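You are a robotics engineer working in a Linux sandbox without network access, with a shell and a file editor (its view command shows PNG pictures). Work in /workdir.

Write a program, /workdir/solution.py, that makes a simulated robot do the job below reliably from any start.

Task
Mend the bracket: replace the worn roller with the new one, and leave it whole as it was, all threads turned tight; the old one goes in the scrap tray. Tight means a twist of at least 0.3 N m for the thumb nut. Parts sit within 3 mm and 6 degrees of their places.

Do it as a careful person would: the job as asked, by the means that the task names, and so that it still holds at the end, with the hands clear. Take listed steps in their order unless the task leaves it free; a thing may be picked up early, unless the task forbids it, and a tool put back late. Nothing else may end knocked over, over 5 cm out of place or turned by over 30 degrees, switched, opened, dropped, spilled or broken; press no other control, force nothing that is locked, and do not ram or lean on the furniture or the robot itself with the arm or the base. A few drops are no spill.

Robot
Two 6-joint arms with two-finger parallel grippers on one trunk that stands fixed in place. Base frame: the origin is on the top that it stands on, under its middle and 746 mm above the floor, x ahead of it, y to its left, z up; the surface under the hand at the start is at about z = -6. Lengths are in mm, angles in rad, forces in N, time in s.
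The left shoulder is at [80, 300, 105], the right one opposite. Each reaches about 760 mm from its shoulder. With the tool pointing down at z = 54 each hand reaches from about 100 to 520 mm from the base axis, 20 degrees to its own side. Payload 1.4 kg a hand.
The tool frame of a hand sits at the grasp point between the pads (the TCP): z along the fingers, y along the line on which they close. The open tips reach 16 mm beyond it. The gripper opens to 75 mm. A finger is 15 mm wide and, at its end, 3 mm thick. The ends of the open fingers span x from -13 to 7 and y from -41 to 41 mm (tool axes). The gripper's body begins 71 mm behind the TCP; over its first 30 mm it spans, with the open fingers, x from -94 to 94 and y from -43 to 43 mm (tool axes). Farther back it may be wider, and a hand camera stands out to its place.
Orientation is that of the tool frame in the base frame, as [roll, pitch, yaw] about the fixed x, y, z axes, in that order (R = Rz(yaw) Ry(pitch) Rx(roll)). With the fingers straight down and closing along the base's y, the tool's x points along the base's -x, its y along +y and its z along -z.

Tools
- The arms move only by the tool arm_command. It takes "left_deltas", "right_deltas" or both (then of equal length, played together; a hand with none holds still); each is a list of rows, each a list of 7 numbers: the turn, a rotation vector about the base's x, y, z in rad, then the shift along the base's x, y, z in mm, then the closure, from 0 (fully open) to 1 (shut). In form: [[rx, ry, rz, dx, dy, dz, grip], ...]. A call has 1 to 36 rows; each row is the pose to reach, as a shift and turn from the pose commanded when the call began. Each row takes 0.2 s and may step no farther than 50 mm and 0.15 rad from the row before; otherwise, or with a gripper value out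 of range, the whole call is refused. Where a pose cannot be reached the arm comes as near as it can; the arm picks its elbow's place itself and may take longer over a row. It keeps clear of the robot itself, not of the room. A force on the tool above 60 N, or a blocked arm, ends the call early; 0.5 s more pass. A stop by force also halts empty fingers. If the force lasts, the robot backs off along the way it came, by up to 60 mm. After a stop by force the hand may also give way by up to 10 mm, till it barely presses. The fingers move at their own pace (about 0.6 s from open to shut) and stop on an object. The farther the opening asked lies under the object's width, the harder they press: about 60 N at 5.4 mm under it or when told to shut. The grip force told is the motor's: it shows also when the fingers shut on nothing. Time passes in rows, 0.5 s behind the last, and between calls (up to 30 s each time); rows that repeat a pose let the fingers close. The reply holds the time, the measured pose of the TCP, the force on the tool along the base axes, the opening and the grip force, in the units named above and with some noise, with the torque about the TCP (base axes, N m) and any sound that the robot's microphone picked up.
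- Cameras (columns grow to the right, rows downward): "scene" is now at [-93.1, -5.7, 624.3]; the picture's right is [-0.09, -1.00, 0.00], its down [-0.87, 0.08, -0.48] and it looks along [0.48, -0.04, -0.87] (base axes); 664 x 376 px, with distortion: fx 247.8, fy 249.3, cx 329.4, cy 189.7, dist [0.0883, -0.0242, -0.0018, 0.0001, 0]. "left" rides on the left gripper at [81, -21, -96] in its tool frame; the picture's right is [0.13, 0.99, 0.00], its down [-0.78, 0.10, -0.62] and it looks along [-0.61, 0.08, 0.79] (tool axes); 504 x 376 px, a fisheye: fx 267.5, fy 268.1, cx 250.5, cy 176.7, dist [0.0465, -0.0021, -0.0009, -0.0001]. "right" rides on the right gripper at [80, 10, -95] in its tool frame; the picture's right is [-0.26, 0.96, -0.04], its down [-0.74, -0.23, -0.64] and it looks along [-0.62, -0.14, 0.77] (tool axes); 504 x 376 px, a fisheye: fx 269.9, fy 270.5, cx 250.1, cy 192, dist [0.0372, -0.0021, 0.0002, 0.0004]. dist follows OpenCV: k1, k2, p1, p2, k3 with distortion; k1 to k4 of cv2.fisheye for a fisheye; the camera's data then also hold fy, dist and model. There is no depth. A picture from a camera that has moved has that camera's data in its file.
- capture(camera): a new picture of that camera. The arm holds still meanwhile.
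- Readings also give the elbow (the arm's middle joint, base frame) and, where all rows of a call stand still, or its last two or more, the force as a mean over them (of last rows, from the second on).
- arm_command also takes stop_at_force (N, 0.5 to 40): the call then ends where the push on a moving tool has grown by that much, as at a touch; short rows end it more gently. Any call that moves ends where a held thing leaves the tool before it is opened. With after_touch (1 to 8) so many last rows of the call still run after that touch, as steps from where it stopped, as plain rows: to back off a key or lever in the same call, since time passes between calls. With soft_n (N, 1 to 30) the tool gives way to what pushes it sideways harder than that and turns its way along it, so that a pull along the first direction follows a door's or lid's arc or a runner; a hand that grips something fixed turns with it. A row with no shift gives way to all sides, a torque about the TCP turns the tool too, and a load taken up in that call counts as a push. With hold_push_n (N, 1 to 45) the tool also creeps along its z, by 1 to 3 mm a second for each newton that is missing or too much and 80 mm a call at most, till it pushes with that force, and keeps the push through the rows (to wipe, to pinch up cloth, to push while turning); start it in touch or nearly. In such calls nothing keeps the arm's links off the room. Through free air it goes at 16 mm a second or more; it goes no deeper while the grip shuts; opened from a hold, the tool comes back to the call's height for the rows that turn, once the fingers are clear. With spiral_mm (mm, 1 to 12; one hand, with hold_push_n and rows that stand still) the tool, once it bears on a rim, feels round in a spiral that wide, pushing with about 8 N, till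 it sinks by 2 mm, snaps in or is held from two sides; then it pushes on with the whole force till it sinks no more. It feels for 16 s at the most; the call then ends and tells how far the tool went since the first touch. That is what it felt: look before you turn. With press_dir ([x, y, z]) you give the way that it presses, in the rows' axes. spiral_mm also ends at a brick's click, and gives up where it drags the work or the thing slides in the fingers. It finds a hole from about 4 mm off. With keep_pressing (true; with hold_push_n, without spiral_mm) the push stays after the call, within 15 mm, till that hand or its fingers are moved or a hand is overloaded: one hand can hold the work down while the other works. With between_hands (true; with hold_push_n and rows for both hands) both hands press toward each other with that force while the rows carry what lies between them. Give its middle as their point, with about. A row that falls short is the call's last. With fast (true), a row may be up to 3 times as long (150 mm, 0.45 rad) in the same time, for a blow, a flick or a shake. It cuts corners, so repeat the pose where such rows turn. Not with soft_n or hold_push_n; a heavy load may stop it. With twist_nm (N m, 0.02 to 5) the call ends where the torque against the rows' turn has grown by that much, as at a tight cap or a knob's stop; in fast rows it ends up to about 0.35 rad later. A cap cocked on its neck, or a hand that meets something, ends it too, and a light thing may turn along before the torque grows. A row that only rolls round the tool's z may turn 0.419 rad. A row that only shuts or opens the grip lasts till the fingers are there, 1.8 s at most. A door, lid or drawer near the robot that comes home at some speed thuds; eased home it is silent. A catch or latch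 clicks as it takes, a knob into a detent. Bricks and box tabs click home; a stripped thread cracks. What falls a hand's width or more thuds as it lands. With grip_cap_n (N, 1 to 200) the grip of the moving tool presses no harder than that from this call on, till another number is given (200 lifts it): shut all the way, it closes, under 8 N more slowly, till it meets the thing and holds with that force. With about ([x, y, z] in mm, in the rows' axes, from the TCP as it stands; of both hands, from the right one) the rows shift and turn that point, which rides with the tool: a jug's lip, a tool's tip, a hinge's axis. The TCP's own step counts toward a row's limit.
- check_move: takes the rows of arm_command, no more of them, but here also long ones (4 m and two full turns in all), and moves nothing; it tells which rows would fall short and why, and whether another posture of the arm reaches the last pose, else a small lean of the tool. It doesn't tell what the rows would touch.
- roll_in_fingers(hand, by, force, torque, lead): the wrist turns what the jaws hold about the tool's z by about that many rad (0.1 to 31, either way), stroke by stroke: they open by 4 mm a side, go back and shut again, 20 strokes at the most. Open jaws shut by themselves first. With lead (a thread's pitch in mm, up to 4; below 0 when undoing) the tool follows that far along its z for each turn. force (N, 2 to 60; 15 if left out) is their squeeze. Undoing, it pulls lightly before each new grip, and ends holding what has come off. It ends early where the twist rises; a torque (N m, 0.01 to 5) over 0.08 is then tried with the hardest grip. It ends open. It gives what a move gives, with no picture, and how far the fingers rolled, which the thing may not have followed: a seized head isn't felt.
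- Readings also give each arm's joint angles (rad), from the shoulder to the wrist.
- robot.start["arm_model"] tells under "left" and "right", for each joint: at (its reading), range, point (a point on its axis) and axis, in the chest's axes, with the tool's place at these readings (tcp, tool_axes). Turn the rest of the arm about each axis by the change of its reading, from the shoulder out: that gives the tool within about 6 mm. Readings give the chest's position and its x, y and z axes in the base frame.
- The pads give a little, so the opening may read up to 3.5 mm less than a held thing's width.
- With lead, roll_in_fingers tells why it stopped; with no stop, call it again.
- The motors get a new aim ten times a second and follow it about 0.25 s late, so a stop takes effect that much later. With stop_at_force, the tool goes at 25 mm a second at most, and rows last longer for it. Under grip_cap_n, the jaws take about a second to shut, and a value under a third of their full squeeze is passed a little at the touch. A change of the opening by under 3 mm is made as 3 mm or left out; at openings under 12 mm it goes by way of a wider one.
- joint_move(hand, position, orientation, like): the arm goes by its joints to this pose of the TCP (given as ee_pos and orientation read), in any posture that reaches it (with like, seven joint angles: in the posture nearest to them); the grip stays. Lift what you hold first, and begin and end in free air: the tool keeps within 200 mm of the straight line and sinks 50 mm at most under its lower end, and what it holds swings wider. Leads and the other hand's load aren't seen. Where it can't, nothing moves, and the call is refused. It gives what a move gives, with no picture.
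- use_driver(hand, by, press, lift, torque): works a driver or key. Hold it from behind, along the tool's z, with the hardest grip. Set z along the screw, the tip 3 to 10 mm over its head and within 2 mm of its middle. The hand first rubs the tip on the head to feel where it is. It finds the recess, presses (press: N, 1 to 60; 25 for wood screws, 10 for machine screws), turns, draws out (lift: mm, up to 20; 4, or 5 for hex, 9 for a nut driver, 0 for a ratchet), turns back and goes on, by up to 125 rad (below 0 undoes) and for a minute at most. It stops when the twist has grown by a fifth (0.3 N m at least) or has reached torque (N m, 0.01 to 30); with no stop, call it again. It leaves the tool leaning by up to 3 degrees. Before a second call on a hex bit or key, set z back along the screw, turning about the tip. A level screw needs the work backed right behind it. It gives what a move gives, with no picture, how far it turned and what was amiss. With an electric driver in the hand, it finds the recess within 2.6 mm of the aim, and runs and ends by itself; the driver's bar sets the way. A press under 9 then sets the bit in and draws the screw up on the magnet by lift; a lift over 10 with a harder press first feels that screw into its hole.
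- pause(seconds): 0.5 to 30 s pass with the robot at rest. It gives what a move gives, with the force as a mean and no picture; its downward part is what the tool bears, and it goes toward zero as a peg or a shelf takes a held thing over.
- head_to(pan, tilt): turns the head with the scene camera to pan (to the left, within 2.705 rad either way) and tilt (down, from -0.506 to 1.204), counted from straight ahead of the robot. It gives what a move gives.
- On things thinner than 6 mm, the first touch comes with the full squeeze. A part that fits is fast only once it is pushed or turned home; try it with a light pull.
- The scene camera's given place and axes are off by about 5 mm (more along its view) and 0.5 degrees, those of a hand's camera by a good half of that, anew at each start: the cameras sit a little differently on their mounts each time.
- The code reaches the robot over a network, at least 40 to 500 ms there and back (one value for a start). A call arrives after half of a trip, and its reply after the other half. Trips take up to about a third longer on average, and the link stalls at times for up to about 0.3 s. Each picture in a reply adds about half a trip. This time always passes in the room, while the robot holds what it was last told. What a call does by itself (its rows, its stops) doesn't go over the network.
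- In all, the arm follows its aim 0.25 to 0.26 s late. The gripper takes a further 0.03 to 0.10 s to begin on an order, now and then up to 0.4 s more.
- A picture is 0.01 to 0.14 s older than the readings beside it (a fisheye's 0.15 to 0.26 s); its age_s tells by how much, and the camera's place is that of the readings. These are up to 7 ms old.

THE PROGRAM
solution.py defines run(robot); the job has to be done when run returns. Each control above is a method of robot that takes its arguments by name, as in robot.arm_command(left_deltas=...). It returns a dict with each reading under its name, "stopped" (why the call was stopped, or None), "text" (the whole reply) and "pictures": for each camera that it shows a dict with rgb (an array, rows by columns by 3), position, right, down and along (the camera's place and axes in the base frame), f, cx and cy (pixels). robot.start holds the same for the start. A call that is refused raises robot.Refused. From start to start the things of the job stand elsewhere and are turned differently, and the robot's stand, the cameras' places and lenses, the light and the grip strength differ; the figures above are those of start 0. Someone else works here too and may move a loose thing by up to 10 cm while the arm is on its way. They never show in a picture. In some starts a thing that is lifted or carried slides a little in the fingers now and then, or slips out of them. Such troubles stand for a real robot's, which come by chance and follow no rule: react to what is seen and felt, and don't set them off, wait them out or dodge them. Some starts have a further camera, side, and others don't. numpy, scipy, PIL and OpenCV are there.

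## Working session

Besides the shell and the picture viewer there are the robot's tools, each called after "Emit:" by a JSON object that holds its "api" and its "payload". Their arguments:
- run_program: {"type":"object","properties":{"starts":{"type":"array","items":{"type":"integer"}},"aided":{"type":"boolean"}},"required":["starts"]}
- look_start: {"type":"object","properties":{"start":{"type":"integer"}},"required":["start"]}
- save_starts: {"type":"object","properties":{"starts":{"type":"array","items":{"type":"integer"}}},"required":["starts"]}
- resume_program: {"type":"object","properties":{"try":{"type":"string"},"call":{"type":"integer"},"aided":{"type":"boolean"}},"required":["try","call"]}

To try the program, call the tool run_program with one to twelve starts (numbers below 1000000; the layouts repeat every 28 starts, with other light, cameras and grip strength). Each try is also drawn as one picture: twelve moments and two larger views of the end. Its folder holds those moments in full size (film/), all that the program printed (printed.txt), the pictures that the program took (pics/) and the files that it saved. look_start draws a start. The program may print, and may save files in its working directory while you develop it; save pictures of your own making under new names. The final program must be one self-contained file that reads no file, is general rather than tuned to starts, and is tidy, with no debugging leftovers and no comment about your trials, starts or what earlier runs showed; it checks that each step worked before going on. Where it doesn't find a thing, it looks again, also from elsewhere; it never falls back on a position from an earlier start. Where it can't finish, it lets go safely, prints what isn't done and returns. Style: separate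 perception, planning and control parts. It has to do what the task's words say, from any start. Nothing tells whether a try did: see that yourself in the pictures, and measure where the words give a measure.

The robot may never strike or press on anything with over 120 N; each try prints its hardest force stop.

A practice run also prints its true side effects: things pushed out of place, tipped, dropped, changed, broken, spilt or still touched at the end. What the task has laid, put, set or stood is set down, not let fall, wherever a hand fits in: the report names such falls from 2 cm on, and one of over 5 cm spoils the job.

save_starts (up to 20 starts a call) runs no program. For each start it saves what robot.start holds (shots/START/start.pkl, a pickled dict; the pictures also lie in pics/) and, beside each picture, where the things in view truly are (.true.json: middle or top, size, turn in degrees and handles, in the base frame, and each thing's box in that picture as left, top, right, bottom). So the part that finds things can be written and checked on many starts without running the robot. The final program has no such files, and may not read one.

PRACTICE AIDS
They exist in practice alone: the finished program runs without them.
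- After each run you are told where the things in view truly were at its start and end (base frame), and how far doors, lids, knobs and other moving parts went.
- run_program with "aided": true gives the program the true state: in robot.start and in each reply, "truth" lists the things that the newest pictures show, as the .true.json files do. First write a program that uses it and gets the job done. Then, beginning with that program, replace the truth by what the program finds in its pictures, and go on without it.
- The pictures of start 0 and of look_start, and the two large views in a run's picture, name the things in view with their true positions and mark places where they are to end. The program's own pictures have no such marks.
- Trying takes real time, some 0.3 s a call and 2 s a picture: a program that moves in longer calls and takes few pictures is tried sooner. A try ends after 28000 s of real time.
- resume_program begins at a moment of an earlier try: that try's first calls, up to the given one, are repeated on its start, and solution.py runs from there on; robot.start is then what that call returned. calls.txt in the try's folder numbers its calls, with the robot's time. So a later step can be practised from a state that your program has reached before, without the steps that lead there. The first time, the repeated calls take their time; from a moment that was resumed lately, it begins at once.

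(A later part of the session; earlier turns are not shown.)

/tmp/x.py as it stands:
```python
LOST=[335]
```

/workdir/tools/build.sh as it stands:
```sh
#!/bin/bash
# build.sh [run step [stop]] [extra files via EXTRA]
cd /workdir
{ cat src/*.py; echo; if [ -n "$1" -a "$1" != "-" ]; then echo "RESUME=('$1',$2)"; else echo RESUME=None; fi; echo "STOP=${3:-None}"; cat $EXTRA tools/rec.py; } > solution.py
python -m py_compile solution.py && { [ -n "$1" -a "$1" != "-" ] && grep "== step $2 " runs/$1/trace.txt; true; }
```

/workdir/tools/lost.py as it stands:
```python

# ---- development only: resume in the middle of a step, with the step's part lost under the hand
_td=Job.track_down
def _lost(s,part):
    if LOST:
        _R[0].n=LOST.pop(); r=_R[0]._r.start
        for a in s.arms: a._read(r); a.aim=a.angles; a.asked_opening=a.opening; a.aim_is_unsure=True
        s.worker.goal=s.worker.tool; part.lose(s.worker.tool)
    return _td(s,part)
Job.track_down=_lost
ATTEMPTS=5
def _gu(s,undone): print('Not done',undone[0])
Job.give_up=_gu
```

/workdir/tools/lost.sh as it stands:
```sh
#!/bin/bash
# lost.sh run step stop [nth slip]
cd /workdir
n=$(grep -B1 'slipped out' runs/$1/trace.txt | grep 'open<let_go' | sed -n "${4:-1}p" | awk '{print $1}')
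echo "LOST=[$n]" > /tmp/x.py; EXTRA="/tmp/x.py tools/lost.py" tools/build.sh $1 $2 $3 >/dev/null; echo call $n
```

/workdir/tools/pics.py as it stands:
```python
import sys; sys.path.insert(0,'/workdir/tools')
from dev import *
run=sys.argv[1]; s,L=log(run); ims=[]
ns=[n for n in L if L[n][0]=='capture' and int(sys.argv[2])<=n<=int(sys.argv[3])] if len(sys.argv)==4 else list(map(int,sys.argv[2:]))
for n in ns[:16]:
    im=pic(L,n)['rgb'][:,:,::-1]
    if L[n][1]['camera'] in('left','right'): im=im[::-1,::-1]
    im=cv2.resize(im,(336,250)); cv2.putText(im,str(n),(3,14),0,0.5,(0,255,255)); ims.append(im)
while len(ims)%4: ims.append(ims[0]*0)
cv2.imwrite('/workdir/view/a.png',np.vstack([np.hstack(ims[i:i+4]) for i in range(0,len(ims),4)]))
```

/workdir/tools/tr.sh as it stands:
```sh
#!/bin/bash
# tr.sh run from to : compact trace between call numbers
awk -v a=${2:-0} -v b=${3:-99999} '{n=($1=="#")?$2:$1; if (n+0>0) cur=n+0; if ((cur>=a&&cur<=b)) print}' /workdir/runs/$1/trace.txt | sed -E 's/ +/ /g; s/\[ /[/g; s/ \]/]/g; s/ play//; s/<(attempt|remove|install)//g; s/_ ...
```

```bash
cd /workdir && W=150 tools/tr.sh 033_start231 350 1000 | grep -v ' match ' | head -90; python tools/pics.py 033_start231 350 420
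```

```text
 350 [travel<look_from<look_at] r tips [184.8 -77.1 145.4] F [0.6, -0.3, 0.1] Tz -0.03 g 0.3 o 75.0
 351 spot idler arm True [250.6 -358.1 7.7]
 353 [travel<look_from<look_at] r tips [175.1 -26.3 147.1] F [-0.2, 0.0, 0.5] Tz 0.01 g 0.1 o 75.0
 354 spot thumb nut True [296.8 -389.7 -1.3]
 354 spot bush True [323. -437.5 0.7]
 354 spot bush True [252.2 -414.2 0.]
 354 spot thumb nut True [225.9 -375.2 -2.]
 356 [travel<pick_up<pick_up_somehow] r tips [171.4 13.4 88.5] F [0.0, 0.1, 0.1] Tz 0.02 g 0.1 o 75.0
 357 spot idler arm True [250.2 -360. 8.6]
 358 [move<pick_up<pick_up_somehow] r tips [168. 13.1 34.4] F [1.5, 0.3, 0.7] Tz -0.01 g 0.2 o 22.1
 359 spot idler arm True [249.8 -359.2 8.2]
 360 [move<pick_up<pick_up_somehow] r tips [165. 11.3 31.5] F [0.7, 0.1, 0.5] Tz -0.04 g 0.1 o 22.1
 361 [move<pick_up<pick_up_somehow] r tips [169.5 12.9 17.7] F [-2.4, 1.0, 0.6] Tz 0.0 g 0.1 o 22.1
 362 [settle<grip<pick_up] r tips [170.8 12.8 16.7] F [0.5, 0.0, 2.1] Tz -0.01 g 0.0 o 22.1
 363 [shut<grip<pick_up] r tips [174.4 11.4 20.5] F [2.6, -0.1, 5.2] Tz -0.01 g 54.8 o 7.7
 364 [move<pick_up<pick_up_somehow] r tips [168.1 19. 24.1] F [-0.5, -0.3, -3.5] Tz 0.01 g 54.5 o 7.5 part [165.2 24.9 17.1 170.9 -11.7 15.5]
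 367 [travel<lay_aside<fetch] r tips [-132.5 -201.3 122.7] F [0.3, 0.2, -2.5] Tz 0.03 g 55.1 o 7.5 part [-134.5 -207.7 115.8 -136.5 -170.8 114.]
 368 [settle<travel<lay_aside] r tips [-141. -196.7 138.1] F [-0.4, 0.1, -4.4] Tz -0.01 g 55.3 o 7.5 part [-143.3 -202.8 131.1 -145. -165.9 130.4]
 369 [settle<travel<lay_aside] r tips [-142.9 -195.7 145.4] F [0.7, -0.7, -4.7] Tz 0.03 g 55.2 o 7.5 part [-145.4 -201.7 138.3 -147. -164.7 138.2]
 371 [move<set_down<lay_aside] r tips [-136.1 -197.2 23.2] F [-0.4, 0.6, -2.5] Tz -0.01 g 55.1 o 7.5 part [-138.5 -203.3 16.2 -140.2 -166.4 15.6]
 372 gauge True r tips [-136.1 -197.5 24.1] F [-0.4, 0.6, -2.5] Tz -0.01 g 55.1 o 7.5 part [-140.6 -200.5 14.7 -142. -163.5 14.6]
 373 [move<set_down<lay_aside] r tips [-135.3 -201. 13.2] F [0.2, 1.0, -2.1] Tz 0.06 g 55.4 o 7.5 part [-139.3 -204.2 3.6 -141.1 -167.3 3.]
 374 [settle<set_down<lay_aside] r tips [-136.5 -199.8 15.1] F [-0.5, 0.7, -2.5] Tz -0.02 g 55.1 o 7.5 part [-140.5 -203. 5.5 -142.3 -166.1 4.9]
 375 [settle<set_down<lay_aside] r tips [-141.3 -199.1 21.8] F [-0.5, -0.8, -2.9] Tz -0.03 g 55.4 o 7.5 part [-145.6 -202.2 12.4 -147.2 -165.2 12.4]
 376 [move<set_down<lay_aside] r tips [-145.1 -199.1 13.1] F [-0.8, -0.3, -2.7] Tz 0.0 g 55.1 o 7.5 part [-149.6 -202.2 3.7 -151.1 -165.2 3.4]
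 377 [move<set_down<lay_aside] r tips [-148.6 -199.9 12.6] F [0.5, -0.7, 0.5] Tz 0.04 g 55.1 o 7.5 part [-153.2 -203. 3.3 -154.6 -166. 3.]
 378 [move<set_down<lay_aside] r tips [-148.2 -199.8 12.6] F [-0.5, 0.5, -0.7] Tz -0.02 g 55.0 o 7.5 part [-152.7 -202.9 3.3 -154.2 -166. 2.9]
 379 [open<let_go<release] r tips [-147.3 -199.5 12.8] F [-0.3, 0.3, -1.2] Tz -0.02 g 0.7 o 19.5
 380 [move<set_down<lay_aside] r tips [-110.4 -197.5 47.] F [0.6, 1.0, 0.0] Tz 0.05 g 0.1 o 19.5
 381 spot idler arm True [291.5 -41.8 -4.6]
 383 [move<travel<pick_up] r tips [-109.8 -196.3 138.] F [0.1, -0.3, -1.5] Tz 0.01 g 0.0 o 19.5
 384 [travel<pick_up<fetch] r tips [-159.4 -177.9 75.2] F [-0.3, -0.2, 0.0] Tz -0.04 g 0.1 o 75.0
 385 spot idler arm True [291.1 -42.1 -1.7]
 386 [move<pick_up<fetch] r tips [-158.1 -178.6 19.2] F [-0.7, 0.2, 0.5] Tz 0.0 g 0.1 o 40.0
 387 [settle<pick_up<fetch] r tips [-155.7 -180.6 16.2] F [-0.2, 0.9, 0.9] Tz 0.02 g 0.0 o 40.0
 388 [settle<pick_up<fetch] r tips [-153.2 -180.7 13.5] F [-1.4, -1.4, -0.6] Tz 0.01 g 0.1 o 40.0
 389 spot idler arm True [291.4 -43.3 -1.3]
 390 [move<pick_up<fetch] r tips [-153.7 -180.4 15.4] F [-0.3, 1.3, 0.2] Tz -0.03 g 0.0 o 40.0
 391 [move<pick_up<fetch] r tips [-153.5 -179. 5.1] F [-0.9, 0.3, 0.0] Tz -0.02 g 0.2 o 40.0
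 392 [settle<grip<pick_up] r tips [-153.2 -178.6 1.9] F [-0.5, 0.6, 0.7] Tz 0.01 g 0.0 o 40.0
 393 [shut<grip<pick_up] r tips [-153.4 -178.2 1.6] F [-1.0, 1.6, 4.3] Tz -0.02 g 54.7 o 24.6
 394 [move<pick_up<fetch] r tips [-148.3 -182.3 11.7] F [0.2, -0.4, -4.6] Tz 0.0 g 55.3 o 24.6 part [-149.6 -208.3 9.3 -147.7 -171.3 8.6]
 # 396 arm_command ['stopped in row 6 (right hand): the held thing left the tool; the commanded pose is now the measured one']
 397 [open<let_go<_command] r tips [-156.2 -179.9 119.8] F [0.5, 0.0, -0.6] Tz -0.01 g 0.1 o 38.1
While trying to take off the idler arm: the idler arm slipped out of the fingers
 399 [travel<look_from<look_at] r tips [-155.1 -178.7 134.1] F [0.1, 0.3, -0.3] Tz 0.0 g 0.2 o 38.1
 400 [travel<look_from<look_at] r tips [-133.8 -121.3 147.5] F [-2.0, -1.1, -0.1] Tz 0.01 g 0.0 o 75.0
 401 spot idler arm False 
 403 [travel<look_from<look_at] r tips [-135. -118.4 147.5] F [0.1, 0.4, 0.1] Tz 0.01 g 0.1 o 75.0
 404 spot idler arm True [299.9 100.2 -2.4]
 406 [travel<pick_up<fetch] r tips [-263.7 -196.4 77.6] F [-0.4, -0.8, -0.2] Tz 0.0 g 0.0 o 75.0
 407 spot idler arm True [299.5 98.5 -1.]
 408 [move<pick_up<fetch] r tips [-263.8 -195.6 18.8] F [-0.9, -0.9, 0.6] Tz -0.01 g 0.0 o 40.0
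 409 [settle<pick_up<fetch] r tips [-262.9 -195.5 15.4] F [-0.8, -0.6, -0.3] Tz 0.02 g 0.2 o 40.0
 410 spot idler arm True [299.1 97.8 -0.8]
 411 [move<pick_up<fetch] r tips [-262.5 -194.3 16.2] F [1.0, 1.3, 1.2] Tz 0.0 g 0.0 o 40.0
 412 [move<pick_up<fetch] r tips [-262.4 -195.8 4.8] F [-0.1, 0.1, 0.4] Tz -0.03 g 0.1 o 40.0
 413 [settle<grip<pick_up] r tips [-261.2 -197.1 2.1] F [-1.9, -3.0, -0.5] Tz 0.02 g 0.0 o 40.0
 414 [settle<grip<pick_up] r tips [-262. -196.6 1.3] F [1.8, 2.4, 2.7] Tz 0.04 g 0.1 o 40.0
 415 [settle<grip<pick_up] r tips [-261.6 -196.8 1.7] F [-0.6, -0.2, -1.3] Tz -0.03 g 0.1 o 40.0
 416 [shut<grip<pick_up] r tips [-262.8 -196.4 2.8] F [-1.2, 0.3, 2.4] Tz 0.03 g 54.8 o 24.8
 417 [move<pick_up<fetch] r tips [-261.5 -196.9 15.7] F [0.8, 0.4, -3.1] Tz -0.02 g 55.1 o 24.8 part [-249.6 -219.8 12.3 -266.6 -187. 12.]
 421 [travel<go_to_rest<make_way] r tips [122.6 -93. 182.2] F [0.5, 0.9, -3.9] Tz -0.02 g 55.3 o 24.8 part [128.1 -116.6 172.8 120. -81.5 181.3]
 423 [travel<lay_aside] r tips [278.1 -117.2 135.1] F [-0.2, 0.4, -3.5] Tz 0.03 g 55.2 o 24.8 part [255.4 -129.5 131.8 288. -111.9 131.4]
 425 [move<set_down<lay_aside] r tips [279.2 -118.7 22.5] F [1.0, 0.5, -1.9] Tz 0.0 g 54.7 o 24.8 part [256.4 -130.9 19. 289. -113.4 18.8]
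 426 gauge True r tips [279.3 -118.9 22.3] F [1.0, 0.5, -1.9] Tz 0.0 g 54.7 o 24.8 part [256.1 -131.4 19. 288.7 -113.9 18.5]
 427 [move<set_down<lay_aside] r tips [278.5 -118.7 9.3] F [-0.3, -1.5, -2.8] Tz 0.03 g 55.6 o 24.8 part [255.4 -131.2 5.8 288. -113.7 5.6]
 428 [settle<set_down<lay_aside] r tips [277. -118.5 9.4] F [0.3, 0.2, -3.1] Tz 0.0 g 54.9 o 24.8 part [253.9 -131. 5.9 286.5 -113.4 5.6]
 429 [settle<set_down<lay_aside] r tips [277. -116.9 10.6] F [-1.2, 0.3, -4.1] Tz 0.03 g 54.6 o 24.6 part [253.8 -129.2 7.1 286.5 -112. 6.9]
 430 [move<set_down<lay_aside] r tips [277.7 -115.5 3.8] F [0.4, -0.5, 0.7] Tz -0.05 g 55.3 o 24.6 part [254.5 -127.8 0. 287.3 -110.5 0.1]
 431 [move<set_down<lay_aside] r tips [277.8 -115.9 4.1] F [-0.3, 0.7, -1.9] Tz -0.01 g 55.2 o 24.6 part [254.7 -128.4 0.3 287.3 -110.9 0.4]
 432 [open<let_go<release] r tips [277.2 -116.6 4.4] F [-0.5, -0.2, -0.1] Tz 0.01 g 0.2 o 37.8
 433 [move<set_down<lay_aside] r tips [276.7 -116.9 49.8] F [0.1, 0.4, -1.1] Tz 0.01 g 0.1 o 37.8
 434 spot idler arm True [209.5 -502.9 0.1]
```

View /workdir/view/a.png

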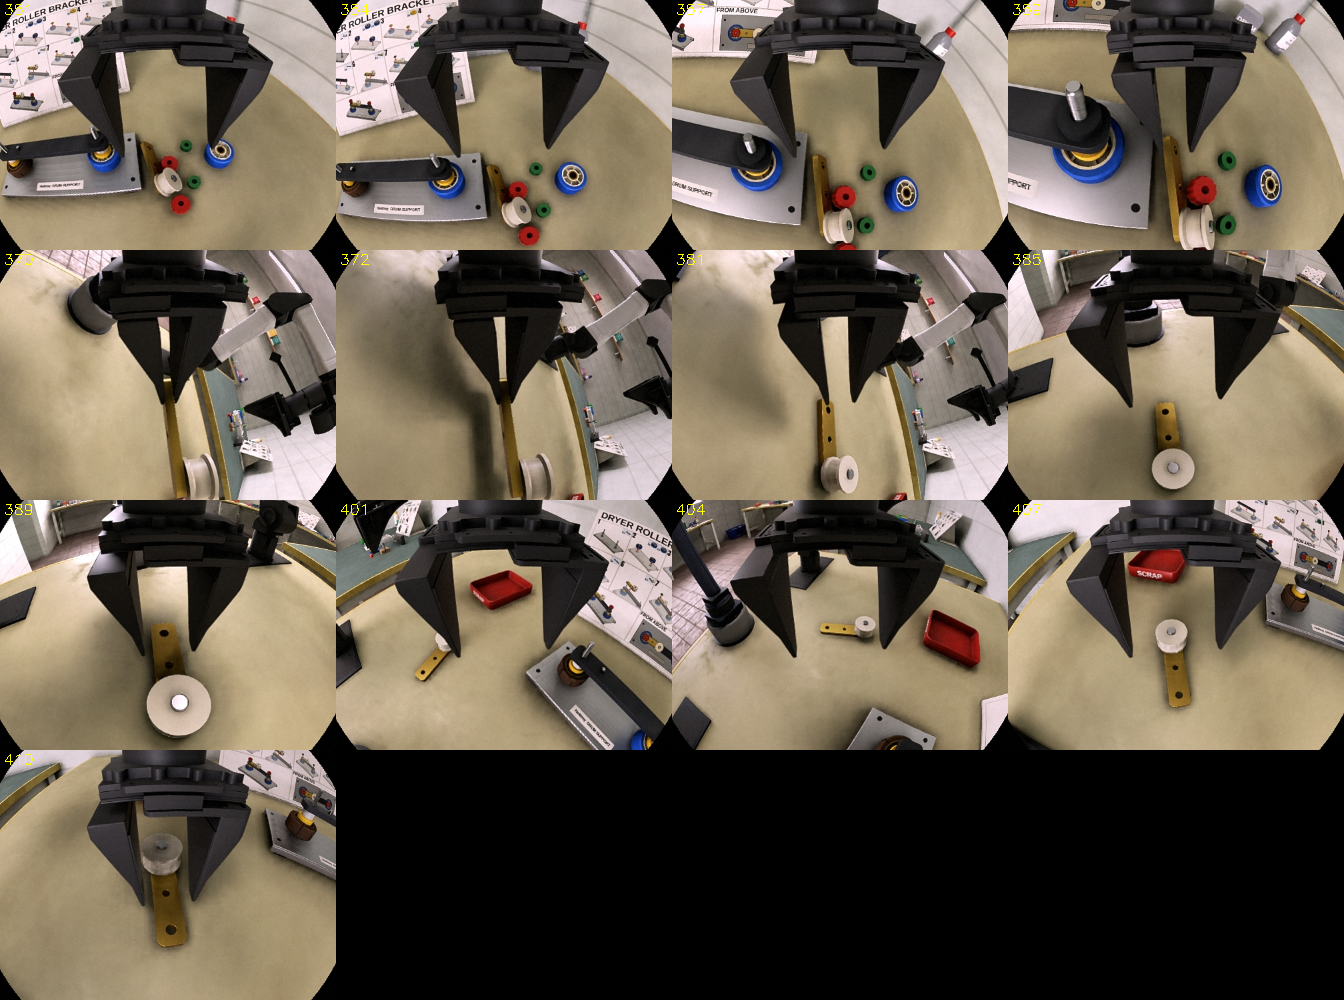

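```bash
cd /workdir && for r in 224 225 228 229 230 233; do echo "-- $r"; grep -v '^ ' runs/030_start$r/trace.txt | grep -v '^==' | sort | uniq -c | cut -c1-130;  grep -B1 'slipped out' runs/030_start$r/trace.txt | grep 'open<let_go' | awk '{printf "%s ", $1}'; echo; done; tools/lost.sh 030_start224 4 5
```

```text
-- 224
      1 DROP 4 idler arm [171. -45. 132.]
      1 Not done take off the idler arm
      4 While trying to take off the idler arm: the idler arm is out of reach
      1 While trying to take off the idler arm: the idler arm slipped out of the fingers
305 
-- 225
      1 DROP 4 idler arm [-33. -46. 133.]
      1 Not done take off the idler arm
      1 While trying to take off the idler arm: the idler arm can't be found
      3 While trying to take off the idler arm: the idler arm is out of reach
      1 While trying to take off the idler arm: the idler arm slipped out of the fingers
303 
-- 228
      1 DROP 4 idler arm [ 188. -254.  133.]
      1 DROP 4 idler arm [138. -86. 133.]
      1 Not done take off the idler arm
      3 While trying to take off the idler arm: the idler arm is out of reach
      2 While trying to take off the idler arm: the idler arm slipped out of the fingers
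302 323 
-- 229
      1 DROP 4 idler arm [  -1. -100.  133.]
      1 DROP 4 idler arm [ -3. -94. 132.]
      1 DROP 5 axle brace [ 100. -218.  132.]
      1 Not done take off the axle brace
      4 While trying to take off the axle brace: the axle brace is out of reach
      1 While trying to take off the axle brace: the axle brace slipped out of the fingers
      2 While trying to take off the idler arm: the idler arm slipped out of the fingers
360 377 427 
-- 230
      1 DROP 4 idler arm [ 131. -108.  132.]
      1 Not done take off the idler arm
      4 While trying to take off the idler arm: the idler arm is out of reach
      1 While trying to take off the idler arm: the idler arm slipped out of the fingers
279 
-- 233
      1 DROP 4 idler arm [ 214. -150.  134.]
      1 DROP 4 idler arm [238. -71. 152.]
      1 Not done take off the idler arm
      3 While trying to take off the idler arm: the idler arm is out of reach
      2 While trying to take off the idler arm: the idler arm slipped out of the fingers
382 401 
call 305
```

Emit:
{"api": "resume_program", "payload": {"try": "030_start224", "call": 305}}

```text
start 224: the program ran to its end; ended at 631 s after 55 calls; force stops 0; side effects: none; picture: runs/034_start224/film.png
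truly, at the start (base frame, mm): bracket plate middle [299.0, -125.0, 46.0], turned -73.0 degrees; new roller middle [335.0, -348.0, 5.0], turned 165.0 degrees; roller middle [325.0, -212.0, 28.0], turned -73.0 degrees; axle brace middle [299.0, -125.0, 68.0], turned -73.0 degrees; idler arm middle [285.0, -78.0, 85.0], turned -73.0 degrees; damping bush middle [273.0, -39.0, 81.0], turned -73.0 degrees; damping bush middle [325.0, -212.0, 81.0], turned -73.0 degrees; retaining ring middle [273.0, -39.0, 44.0], turned -73.0 degrees; retaining ring middle [325.0, -212.0, 44.0], turned -73.0 degrees; thumb nut middle [273.0, -39.0, 95.0], turned 109.0 degrees; thumb nut middle [325.0, -212.0, 95.0], turned -145.0 degrees; worn roller middle [273.0, -39.0, 28.0], turned -73.0 degrees; scrap top [465.0, 181.0, -2.0], turned -81.0 degrees; scrap tray middle [465.0, 181.0, 7.0], turned -81.0 degrees; leaflet middle [590.0, -337.0, 127.0], turned -95.0 degrees
truly, at the end (base frame, mm): bracket plate middle [299.0, -125.0, 46.0], turned -73.0 degrees; new roller middle [335.0, -348.0, 5.0], turned 165.0 degrees; roller middle [325.0, -212.0, 28.0], turned -73.0 degrees; axle brace middle [299.0, -125.0, 68.0], turned -73.0 degrees; idler arm middle [201.0, -420.0, 10.0], turned 108.0 degrees; damping bush middle [304.0, -411.0, -2.0], turned -150.0 degrees; damping bush middle [255.0, -423.0, -2.0], turned -152.0 degrees; retaining ring middle [273.0, -39.0, 44.0], turned -73.0 degrees; retaining ring middle [325.0, -212.0, 44.0], turned -73.0 degrees; thumb nut middle [268.0, -355.0, 3.0], turned -133.0 degrees; thumb nut middle [263.0, -399.0, 3.0], turned 127.0 degrees; worn roller middle [273.0, -39.0, 28.0], turned -73.0 degrees; scrap top [465.0, 181.0, -2.0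], turned -81.0 degrees; scrap tray middle [465.0, 181.0, 7.0], turned -81.0 degrees; leaflet middle [590.0, -337.0, 127.0], turned -95.0 degrees

['== step 4 take off the idler arm call 290 t 0 size 0.9445 br']
real 96 cpu 36
```

```bash
cd /workdir && tools/lost.sh 030_start225 4 5
```

```text
call 303
```

Emit:
{"api": "resume_program", "payload": {"try": "030_start225", "call": 303}}

```text
start 225: the program ran to its end; ended at 1293 s after 208 calls; force stops 0; side effects: none; picture: runs/035_start225/film.png
truly, at the start (base frame, mm): bracket plate middle [321.0, -100.0, 49.0], turned -62.0 degrees; new roller middle [439.0, -414.0, 9.0], turned 145.0 degrees; roller middle [362.0, -178.0, 31.0], turned -62.0 degrees; nylon spacer middle [279.0, -21.0, 56.0], turned -62.0 degrees; axle brace middle [321.0, -100.0, 71.0], turned -62.0 degrees; idler arm middle [298.0, -57.0, 87.0], turned -62.0 degrees; damping bush middle [279.0, -21.0, 83.0], turned -62.0 degrees; damping bush middle [362.0, -178.0, 83.0], turned -62.0 degrees; retaining ring middle [279.0, -21.0, 47.0], turned -62.0 degrees; retaining ring middle [362.0, -178.0, 47.0], turned -62.0 degrees; thumb nut middle [279.0, -21.0, 97.0], turned -62.0 degrees; thumb nut middle [362.0, -178.0, 97.0], turned -62.0 degrees; worn roller middle [279.0, -21.0, 31.0], turned -62.0 degrees; scrap top [508.0, 250.0, 2.0], turned -89.0 degrees; scrap tray middle [508.0, 250.0, 11.0], turned -89.0 degrees; leaflet middle [692.0, -180.0, 139.0], turned -86.0 degrees
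truly, at the end (base frame, mm): bracket plate middle [321.0, -100.0, 49.0], turned -62.0 degrees; new roller middle [439.0, -414.0, 9.0], turned 145.0 degrees; roller middle [362.0, -178.0, 31.0], turned -62.0 degrees; nylon spacer middle [279.0, -22.0, 56.0], turned -62.0 degrees; nylon spacer middle [362.0, -178.0, 56.0], turned -62.0 degrees; axle brace middle [321.0, -100.0, 71.0], turned -62.0 degrees; idler arm middle [234.0, -349.0, 14.0], turned 131.0 degrees; damping bush middle [343.0, -338.0, 2.0], turned -135.0 degrees; damping bush middle [306.0, -361.0, 2.0], turned -69.0 degrees; retaining ring middle [279.0, -22.0, 47.0], turned -62.0 degrees; retaining ring middle [362.0, -178.0, 47.0], turned -62.0 degrees; thumb nut middle [330.0, -290.0, 7.0], turned 160.0 degrees; thumb nut middle [282.0, -314.0, 7.0], turned -146.0 degrees; worn roller middle [280.0, -21.0, 31.0], turned -63.0 degrees; scrap top [508.0, 250.0, 2.0], turned -89.0 degrees; scrap tray middle [508.0, 250.0, 11.0], turned -89.0 degrees
While trying to take off the idler arm: the left arm falls short of its goal
While trying to take off the idler arm: the idler arm slipped out of the fingers
['== step 4 take off the idler arm call 288 t 0 size 0.9330 br']
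real 947 cpu 574
```

```bash
cd /workdir && tools/lost.sh 030_start228 4 5 2
```

```text
call 323
```

Emit:
{"api": "resume_program", "payload": {"try": "030_start228", "call": 323}}

```text
start 228: the program ran to its end; ended at 1297 s after 159 calls; force stops 0; side effects: none; picture: runs/036_start228/film.png
truly, at the start (base frame, mm): bracket plate middle [274.0, -145.0, 51.0], turned -50.0 degrees; new roller middle [273.0, -332.0, 10.0], turned 176.0 degrees; roller middle [332.0, -214.0, 33.0], turned -50.0 degrees; nylon spacer middle [216.0, -75.0, 58.0], turned -50.0 degrees; axle brace middle [274.0, -145.0, 73.0], turned -50.0 degrees; idler arm middle [242.0, -107.0, 90.0], turned -50.0 degrees; damping bush middle [216.0, -75.0, 86.0], turned -50.0 degrees; damping bush middle [332.0, -214.0, 86.0], turned -50.0 degrees; retaining ring middle [216.0, -75.0, 49.0], turned -50.0 degrees; retaining ring middle [332.0, -214.0, 49.0], turned -50.0 degrees; thumb nut middle [216.0, -75.0, 99.0], turned -50.0 degrees; thumb nut middle [332.0, -214.0, 100.0], turned -50.0 degrees; worn roller middle [216.0, -75.0, 33.0], turned -50.0 degrees; scrap top [452.0, 222.0, 3.0], turned -96.0 degrees; scrap tray middle [452.0, 222.0, 13.0], turned -96.0 degrees; leaflet middle [634.0, -85.0, 128.0], turned -90.0 degrees
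truly, at the end (base frame, mm): bracket plate middle [275.0, -144.0, 51.0], turned -50.0 degrees; new roller middle [273.0, -332.0, 10.0], turned 176.0 degrees; roller middle [334.0, -213.0, 33.0], turned -50.0 degrees; nylon spacer middle [217.0, -76.0, 58.0], turned -50.0 degrees; axle brace middle [275.0, -145.0, 73.0], turned -50.0 degrees; idler arm middle [174.0, -435.0, 15.0], turned 115.0 degrees; damping bush middle [228.0, -403.0, 3.0], turned -148.0 degrees; damping bush middle [235.0, -448.0, 3.0], turned -118.0 degrees; retaining ring middle [217.0, -76.0, 49.0], turned -50.0 degrees; thumb nut middle [352.0, -353.0, 8.0], turned -32.0 degrees; thumb nut middle [279.0, -426.0, 8.0], turned -7.0 degrees; worn roller middle [217.0, -76.0, 33.0], turned -50.0 degrees; scrap top [452.0, 222.0, 3.0], turned -96.0 degrees; scrap tray middle [452.0, 222.0, 13.0], turned -96.0 degrees
While trying to take off the idler arm: the idler arm didn't stay where it was put
While trying to take off the idler arm: the idler arm didn't stay where it was put
['== step 4 take off the idler arm call 287 t 0 size 0.9490 br']
real 939 cpu 569
```

```bash
cd /workdir && tools/lost.sh 030_start229 5 6 3
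```

```text
call 427
```

Emit:
{"api": "resume_program", "payload": {"try": "030_start229", "call": 427}}

```text
start 229: the program ran to its end; ended at 931 s after 55 calls; force stops 0; side effects: none; picture: runs/037_start229/film.png
truly, at the start (base frame, mm): bracket plate middle [421.0, -146.0, 48.0], turned -46.0 degrees; new roller middle [481.0, -370.0, 7.0], turned -109.0 degrees; roller middle [485.0, -213.0, 30.0], turned -46.0 degrees; nylon spacer middle [357.0, -79.0, 56.0], turned -46.0 degrees; nylon spacer middle [485.0, -213.0, 56.0], turned -46.0 degrees; axle brace middle [421.0, -146.0, 71.0], turned -46.0 degrees; idler arm middle [386.0, -110.0, 89.0], turned -46.0 degrees; damping bush middle [357.0, -79.0, 84.0], turned -46.0 degrees; damping bush middle [485.0, -213.0, 84.0], turned -46.0 degrees; retaining ring middle [357.0, -79.0, 46.0], turned -46.0 degrees; retaining ring middle [485.0, -213.0, 46.0], turned -46.0 degrees; thumb nut middle [357.0, -79.0, 98.0], turned -46.0 degrees; thumb nut middle [485.0, -213.0, 98.0], turned -46.0 degrees; worn roller middle [357.0, -79.0, 30.0], turned -46.0 degrees; scrap top [448.0, 337.0, -1.0], turned -78.0 degrees; scrap tray middle [448.0, 337.0, 9.0], turned -78.0 degrees
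truly, at the end (base frame, mm): bracket plate middle [421.0, -146.0, 48.0], turned -46.0 degrees; new roller middle [481.0, -370.0, 7.0], turned -109.0 degrees; roller middle [485.0, -212.0, 30.0], turned -46.0 degrees; nylon spacer middle [358.0, -79.0, 56.0], turned -46.0 degrees; nylon spacer middle [485.0, -212.0, 56.0], turned -46.0 degrees; axle brace middle [335.0, -415.0, 4.0], turned 172.0 degrees; idler arm middle [332.0, -215.0, 12.0], turned 152.0 degrees; damping bush middle [298.0, -307.0, 0.0], turned -70.0 degrees; damping bush middle [296.0, -355.0, 0.0], turned -71.0 degrees; retaining ring middle [357.0, -79.0, 46.0], turned -46.0 degrees; retaining ring middle [485.0, -212.0, 46.0], turned -46.0 degrees; thumb nut middle [345.0, -283.0, 5.0], turned -152.0 degrees; thumb nut middle [383.0, -368.0, 5.0], turned 117.0 degrees; worn roller middle [357.0, -79.0, 30.0], turned -46.0 degrees; scrap top [448.0, 337.0, -1.0], turned -78.0 degrees; scrap tray middle [448.0, 337.0, 9.0], turned -78.0 degrees

['== step 5 take off the axle brace call 409 t 0 size 0.9693 b']
real 75 cpu 6
```

```bash
cd /workdir && W=140 tools/tr.sh 035_start225 0 1000 | grep -v -e ' match ' -e settle -e '\[move<pick' -e 'travel<look' | head -90
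```

```text
== step 4 take off the idler arm call 288 t 0 size 0.9330 bracket [316.67 -103.97 -62.14]
 304 [travel<hover<look_at_post] r tips [-34.7 -49. 141.9] F [0.0, 0.7, -0.1] Tz 0.01 g 0.0 o 37.4
 305 [travel<hover<look_at_post] r tips [-68.9 -0.9 140.6] F [-0.3, -0.9, -0.2] Tz -0.01 g 0.2 o 75.0
 309 spot idler arm False 
 312 spot idler arm False 
 315 spot idler arm False 
 316 spot idler arm False 
 317 [travel<go_to_rest<make_way] r tips [152. -163.2 193.6] F [-0.2, 0.2, 0.7] Tz 0.01 g 0.1 o 75.0
 321 spot idler arm False 
 324 spot idler arm False 
 327 spot idler arm False 
 330 spot idler arm False 
 331 spot idler arm False 
 332 [travel<go_to_rest<make_way] l tips [-415.8 138.3 192.7] F [-0.1, 0.3, -0.9] Tz 0.02 g 0.1 o 74.8
 335 spot idler arm False 
 338 spot idler arm False 
 341 spot idler arm False 
 343 spot idler arm True [138. -154.4 34.4]
 345 [travel<pick_up<pick_up_somehow] r tips [-78.3 -142.4 86.6] F [-0.7, -0.4, -0.3] Tz -0.01 g 0.0 o 75.0
 346 spot idler arm True [137.1 -158. 37.]
 348 spot idler arm True [136. -157.6 37.6]
 352 [shut<grip<pick_up] r tips [-75.1 -144.7 13.9] F [-0.6, 1.3, 0.0] Tz 0.03 g 53.1 o 24.2
 355 [travel<lay_aside<fetch] r tips [-220.2 -106.1 160.3] F [0.7, 0.5, -0.6] Tz -0.02 g 52.8 o 24.2 part [-199.7 -90.5 163.1 -223.6 -118.8 
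 357 [move<set_down<lay_aside] r tips [-221. -105.9 43.] F [-0.9, -0.6, 0.3] Tz -0.02 g 52.2 o 24.2 part [-200.5 -90.4 45.8 -224.4 -118.6 45
 358 gauge True r tips [-221.4 -105.9 42.7] F [-0.9, -0.6, 0.3] Tz -0.02 g 52.2 o 24.2 part [-200.9 -89.1 44.9 -224.6 -117.5 45.1]
 359 [move<set_down<lay_aside] r tips [-221.1 -107.1 31.3] F [0.1, 0.4, 0.8] Tz -0.03 g 52.5 o 24.2 part [-200.5 -90.4 33.6 -224.3 -118.7 33
 362 [move<set_down<lay_aside] r tips [-224.1 -105.7 28.1] F [0.6, -0.1, 1.2] Tz -0.01 g 52.9 o 24.2 part [-203.4 -89. 30.4 -227.3 -117.3 30
 363 [move<set_down<lay_aside] r tips [-223.9 -106.5 28.2] F [0.3, -0.3, 0.5] Tz -0.04 g 53.5 o 24.2 part [-203.2 -89.8 30.5 -227.1 -118. 30
 364 [open<let_go<release] r tips [-223.7 -106.3 29.6] F [0.2, 0.6, -0.6] Tz 0.0 g 0.1 o 38.3
 365 [move<set_down<lay_aside] r tips [-202.2 -119.1 73.5] F [-0.9, 0.1, 1.4] Tz -0.02 g 0.2 o 38.3
 366 spot idler arm True [68. 39.1 21.4]
 367 [move<travel<go_to_rest] r tips [-191. -132.9 141.2] F [-0.1, 0.7, -1.7] Tz -0.03 g 0.1 o 38.3
 368 [travel<go_to_rest<make_way] r tips [151.6 -159.3 197.] F [0.7, 0.2, -0.3] Tz -0.02 g 0.1 o 75.0
 # 369 check_move ["left hand would fall short: row 10 (row 10: the arm would meet the robot's body; short by 8.0 mm and 0.0 rad; no clear p
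 371 [travel<pick_up<pick_up_somehow] l tips [-221.3 -108.1 96.8] F [0.2, 0.1, 0.0] Tz 0.0 g 0.0 o 74.8
 372 spot idler arm False 
 373 [move<travel<go_to_rest] l tips [-220.3 -108.1 138.4] F [-0.1, 0.3, -0.7] Tz -0.01 g 0.2 o 74.8
 374 [travel<go_to_rest<make_way] l tips [-415.5 138.2 192.1] F [-0.7, -0.4, -0.6] Tz 0.01 g 0.1 o 74.8
 377 spot idler arm False 
 # 378 check_move ["right hand would fall short: row 4, 5 (row 4: the arm would meet the robot's body; short by 0.0 mm and 0.227 rad; no cle
 381 spot idler arm False 
 382 spot idler arm False 
 383 [travel<go_to_rest<make_way] r tips [151.3 -161.3 194.8] F [1.0, 0.7, 0.1] Tz -0.01 g 0.2 o 75.0
 386 spot idler arm False 
 389 spot idler arm False 
 392 spot idler arm False 
 393 spot idler arm False 
 394 [travel<go_to_rest<make_way] l tips [-414.8 140.3 192.6] F [-0.1, 0.5, 0.6] Tz -0.02 g 0.0 o 74.8
 397 spot idler arm False 
 400 spot idler arm False 
 403 spot idler arm False 
 405 spot idler arm False 
 406 [travel<go_to_rest<make_way] r tips [153.1 -163. 194.2] F [1.5, -1.1, 0.1] Tz 0.0 g 0.0 o 75.0
 409 spot idler arm True [69. 43.1 20.6]
 # 410 check_move ["left hand would fall short: row 8 (row 8: the arm would meet the robot's body; short by 9.0 mm and 0.0 rad; no clear pos
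 412 [travel<pick_up<pick_up_somehow] l tips [-222.9 -104.9 94.6] F [0.3, -0.6, 0.1] Tz 0.02 g 0.0 o 74.8
 413 spot idler arm True [68.8 43.2 18.]
 415 spot idler arm True [69.5 43.8 16.7]
 419 [shut<grip<pick_up] l tips [-223.7 -103.7 15.7] F [-0.1, -0.9, 0.3] Tz 0.01 g 52.5 o 6.6
 # 421 check_move ["left hand would fall short: row 9 (row 9: the arm would meet the robot's body; short by 24.0 mm and 0.0 rad; no clear po
 # 422 check_move ["left hand would fall short: row 9 (row 9: the arm would meet the robot's body; short by 39.0 mm and 0.0 rad; no clear po
 # 423 check_move ["left hand would fall short: row 9 (row 9: the arm would meet the robot's body; short by 37.0 mm and 0.0 rad; no clear po
 # 424 check_move ["left hand would fall short: row 8, 9 (row 8: the arm would meet the robot's body; short by 11.0 mm and 0.0 rad; no clear
 # 425 check_move ["left hand would fall short: row 9 (row 9: the arm would meet the robot's body; short by 32.0 mm and 0.0 rad; no clear po
 # 426 check_move ["left hand would fall short: row 8, 9 (row 8: the arm would meet the robot's body; short by 18.0 mm and 0.0 rad; no clear
 # 427 check_move ["left hand would fall short: row 8, 9 (row 8: the arm would meet the robot's body; short by 28.0 mm and 0.0 rad; no clear
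 # 428 check_move ["left hand would fall short: row 8, 9 (row 8: the arm would meet the robot's body; short by 6.0 mm and 0.0 rad; no clear 
 430 [travel<lay_aside<fetch] l tips [-64.9 -161.8 142.1] F [0.7, -0.7, -0.5] Tz -0.02 g 53.5 o 6.6 part [-67.7 -186.9 136.6 -62.5 -150.2 13
 433 [move<set_down<lay_aside] l tips [-62.5 -163.9 26.6] F [0.2, 1.5, -0.7] Tz -0.02 g 52.9 o 6.6 part [-65.5 -189. 21.3 -59.9 -152.4 21.6]
 434 gauge True l tips [-62.4 -162.5 26.9] F [0.2, 1.5, -0.7] Tz -0.02 g 52.9 o 6.6 part [-68.6 -187.3 23.4 -62.2 -150.8 23.5]
 435 [move<set_down<lay_aside] l tips [-62.1 -162. 10.7] F [-0.2, -0.1, -1.0] Tz 0.01 g 53.1 o 6.6 part [-67.8 -186.9 7. -62.2 -150.3 7.3]
 437 [move<set_down<lay_aside] l tips [-55.4 -164.8 9.3] F [-0.1, 0.2, -0.7] Tz -0.02 g 52.6 o 6.6 part [-60.9 -189.8 5.7 -55.4 -153.2 5.8]
 438 [move<set_down<lay_aside] l tips [-55.3 -164.4 9.6] F [0.0, -0.5, -2.3] Tz -0.02 g 52.8 o 6.6 part [-60.7 -189.3 6.1 -55.3 -152.8 6.1]
 439 [open<let_go<release] l tips [-53.5 -164.7 12.7] F [-0.6, -0.2, -0.2] Tz 0.04 g 0.6 o 19.8
 # 440 arm_command ["left hand out of reach, approached as far as the arm can: row 3 (row 3: the arm would meet the robot's body; short by 7
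 440 [move<set_down<lay_aside] l tips [-78.4 -161.3 25.6] F [0.0, -1.3, -0.8] Tz 0.0 g 0.1 o 19.8
 441 [move<set_down<lay_aside] l tips [-63.3 -163.8 16.7] F [-0.7, 0.8, 1.1] Tz 0.01 g 0.1 o 19.8
While trying to take off the idler arm: the left arm falls short of its goal
 442 [move<travel<go_to_rest] l tips [-60.7 -164.1 129.4] F [-0.3, 0.0, -0.7] Tz -0.02 g 0.2 o 19.8
 443 [travel<go_to_rest<make_way] l tips [-397.1 137.2 186.4] F [0.2, -1.0, -0.1] Tz -0.02 g 0.0 o 74.8
 446 [travel<pick_up<pick_up_somehow] r tips [-55.6 -165.5 84.4] F [-0.5, -0.1, 0.9] Tz 0.01 g 0.1 o 75.0
 447 spot idler arm True [221.4 -113.4 -1.1]
 449 [move<travel<pick_up] r tips [-55.8 -166.5 138.] F [-0.1, -0.2, 0.2] Tz 0.01 g 0.0 o 75.0
 450 [travel<pick_up<pick_up_somehow] r tips [-52.7 -164.3 79.] F [0.1, 0.7, -0.4] Tz 0.0 g 0.1 o 75.0
 451 spot idler arm True [221.8 -113.2 -1.]
 453 spot idler arm True [221.6 -114.1 -0.4]
 456 [shut<grip<pick_up] r tips [-51.9 -164.7 3.2] F [0.6, 0.5, 1.0] Tz 0.04 g 53.4 o 23.5
 459 [travel<lay_aside<fetch] r tips [27.2 -108.6 140.9] F [0.7, 0.4, -0.5] Tz -0.02 g 53.7 o 23.5 part [52.2 -107.3 137.3 15.2 -109.3 137.2
 461 [move<set_down<lay_aside] r tips [28.5 -109.6 23.5] F [0.4, 0.0, 0.2] Tz 0.04 g 52.9 o 23.5 part [53.4 -108.3 19.8 16.5 -110.2 19.8]
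 462 gauge True r tips [29.1 -109.4 22.9] F [0.4, 0.0, 0.2] Tz 0.04 g 52.9 o 23.5 part [53.6 -107.6 19.5 16.7 -109.7 19.5]
```

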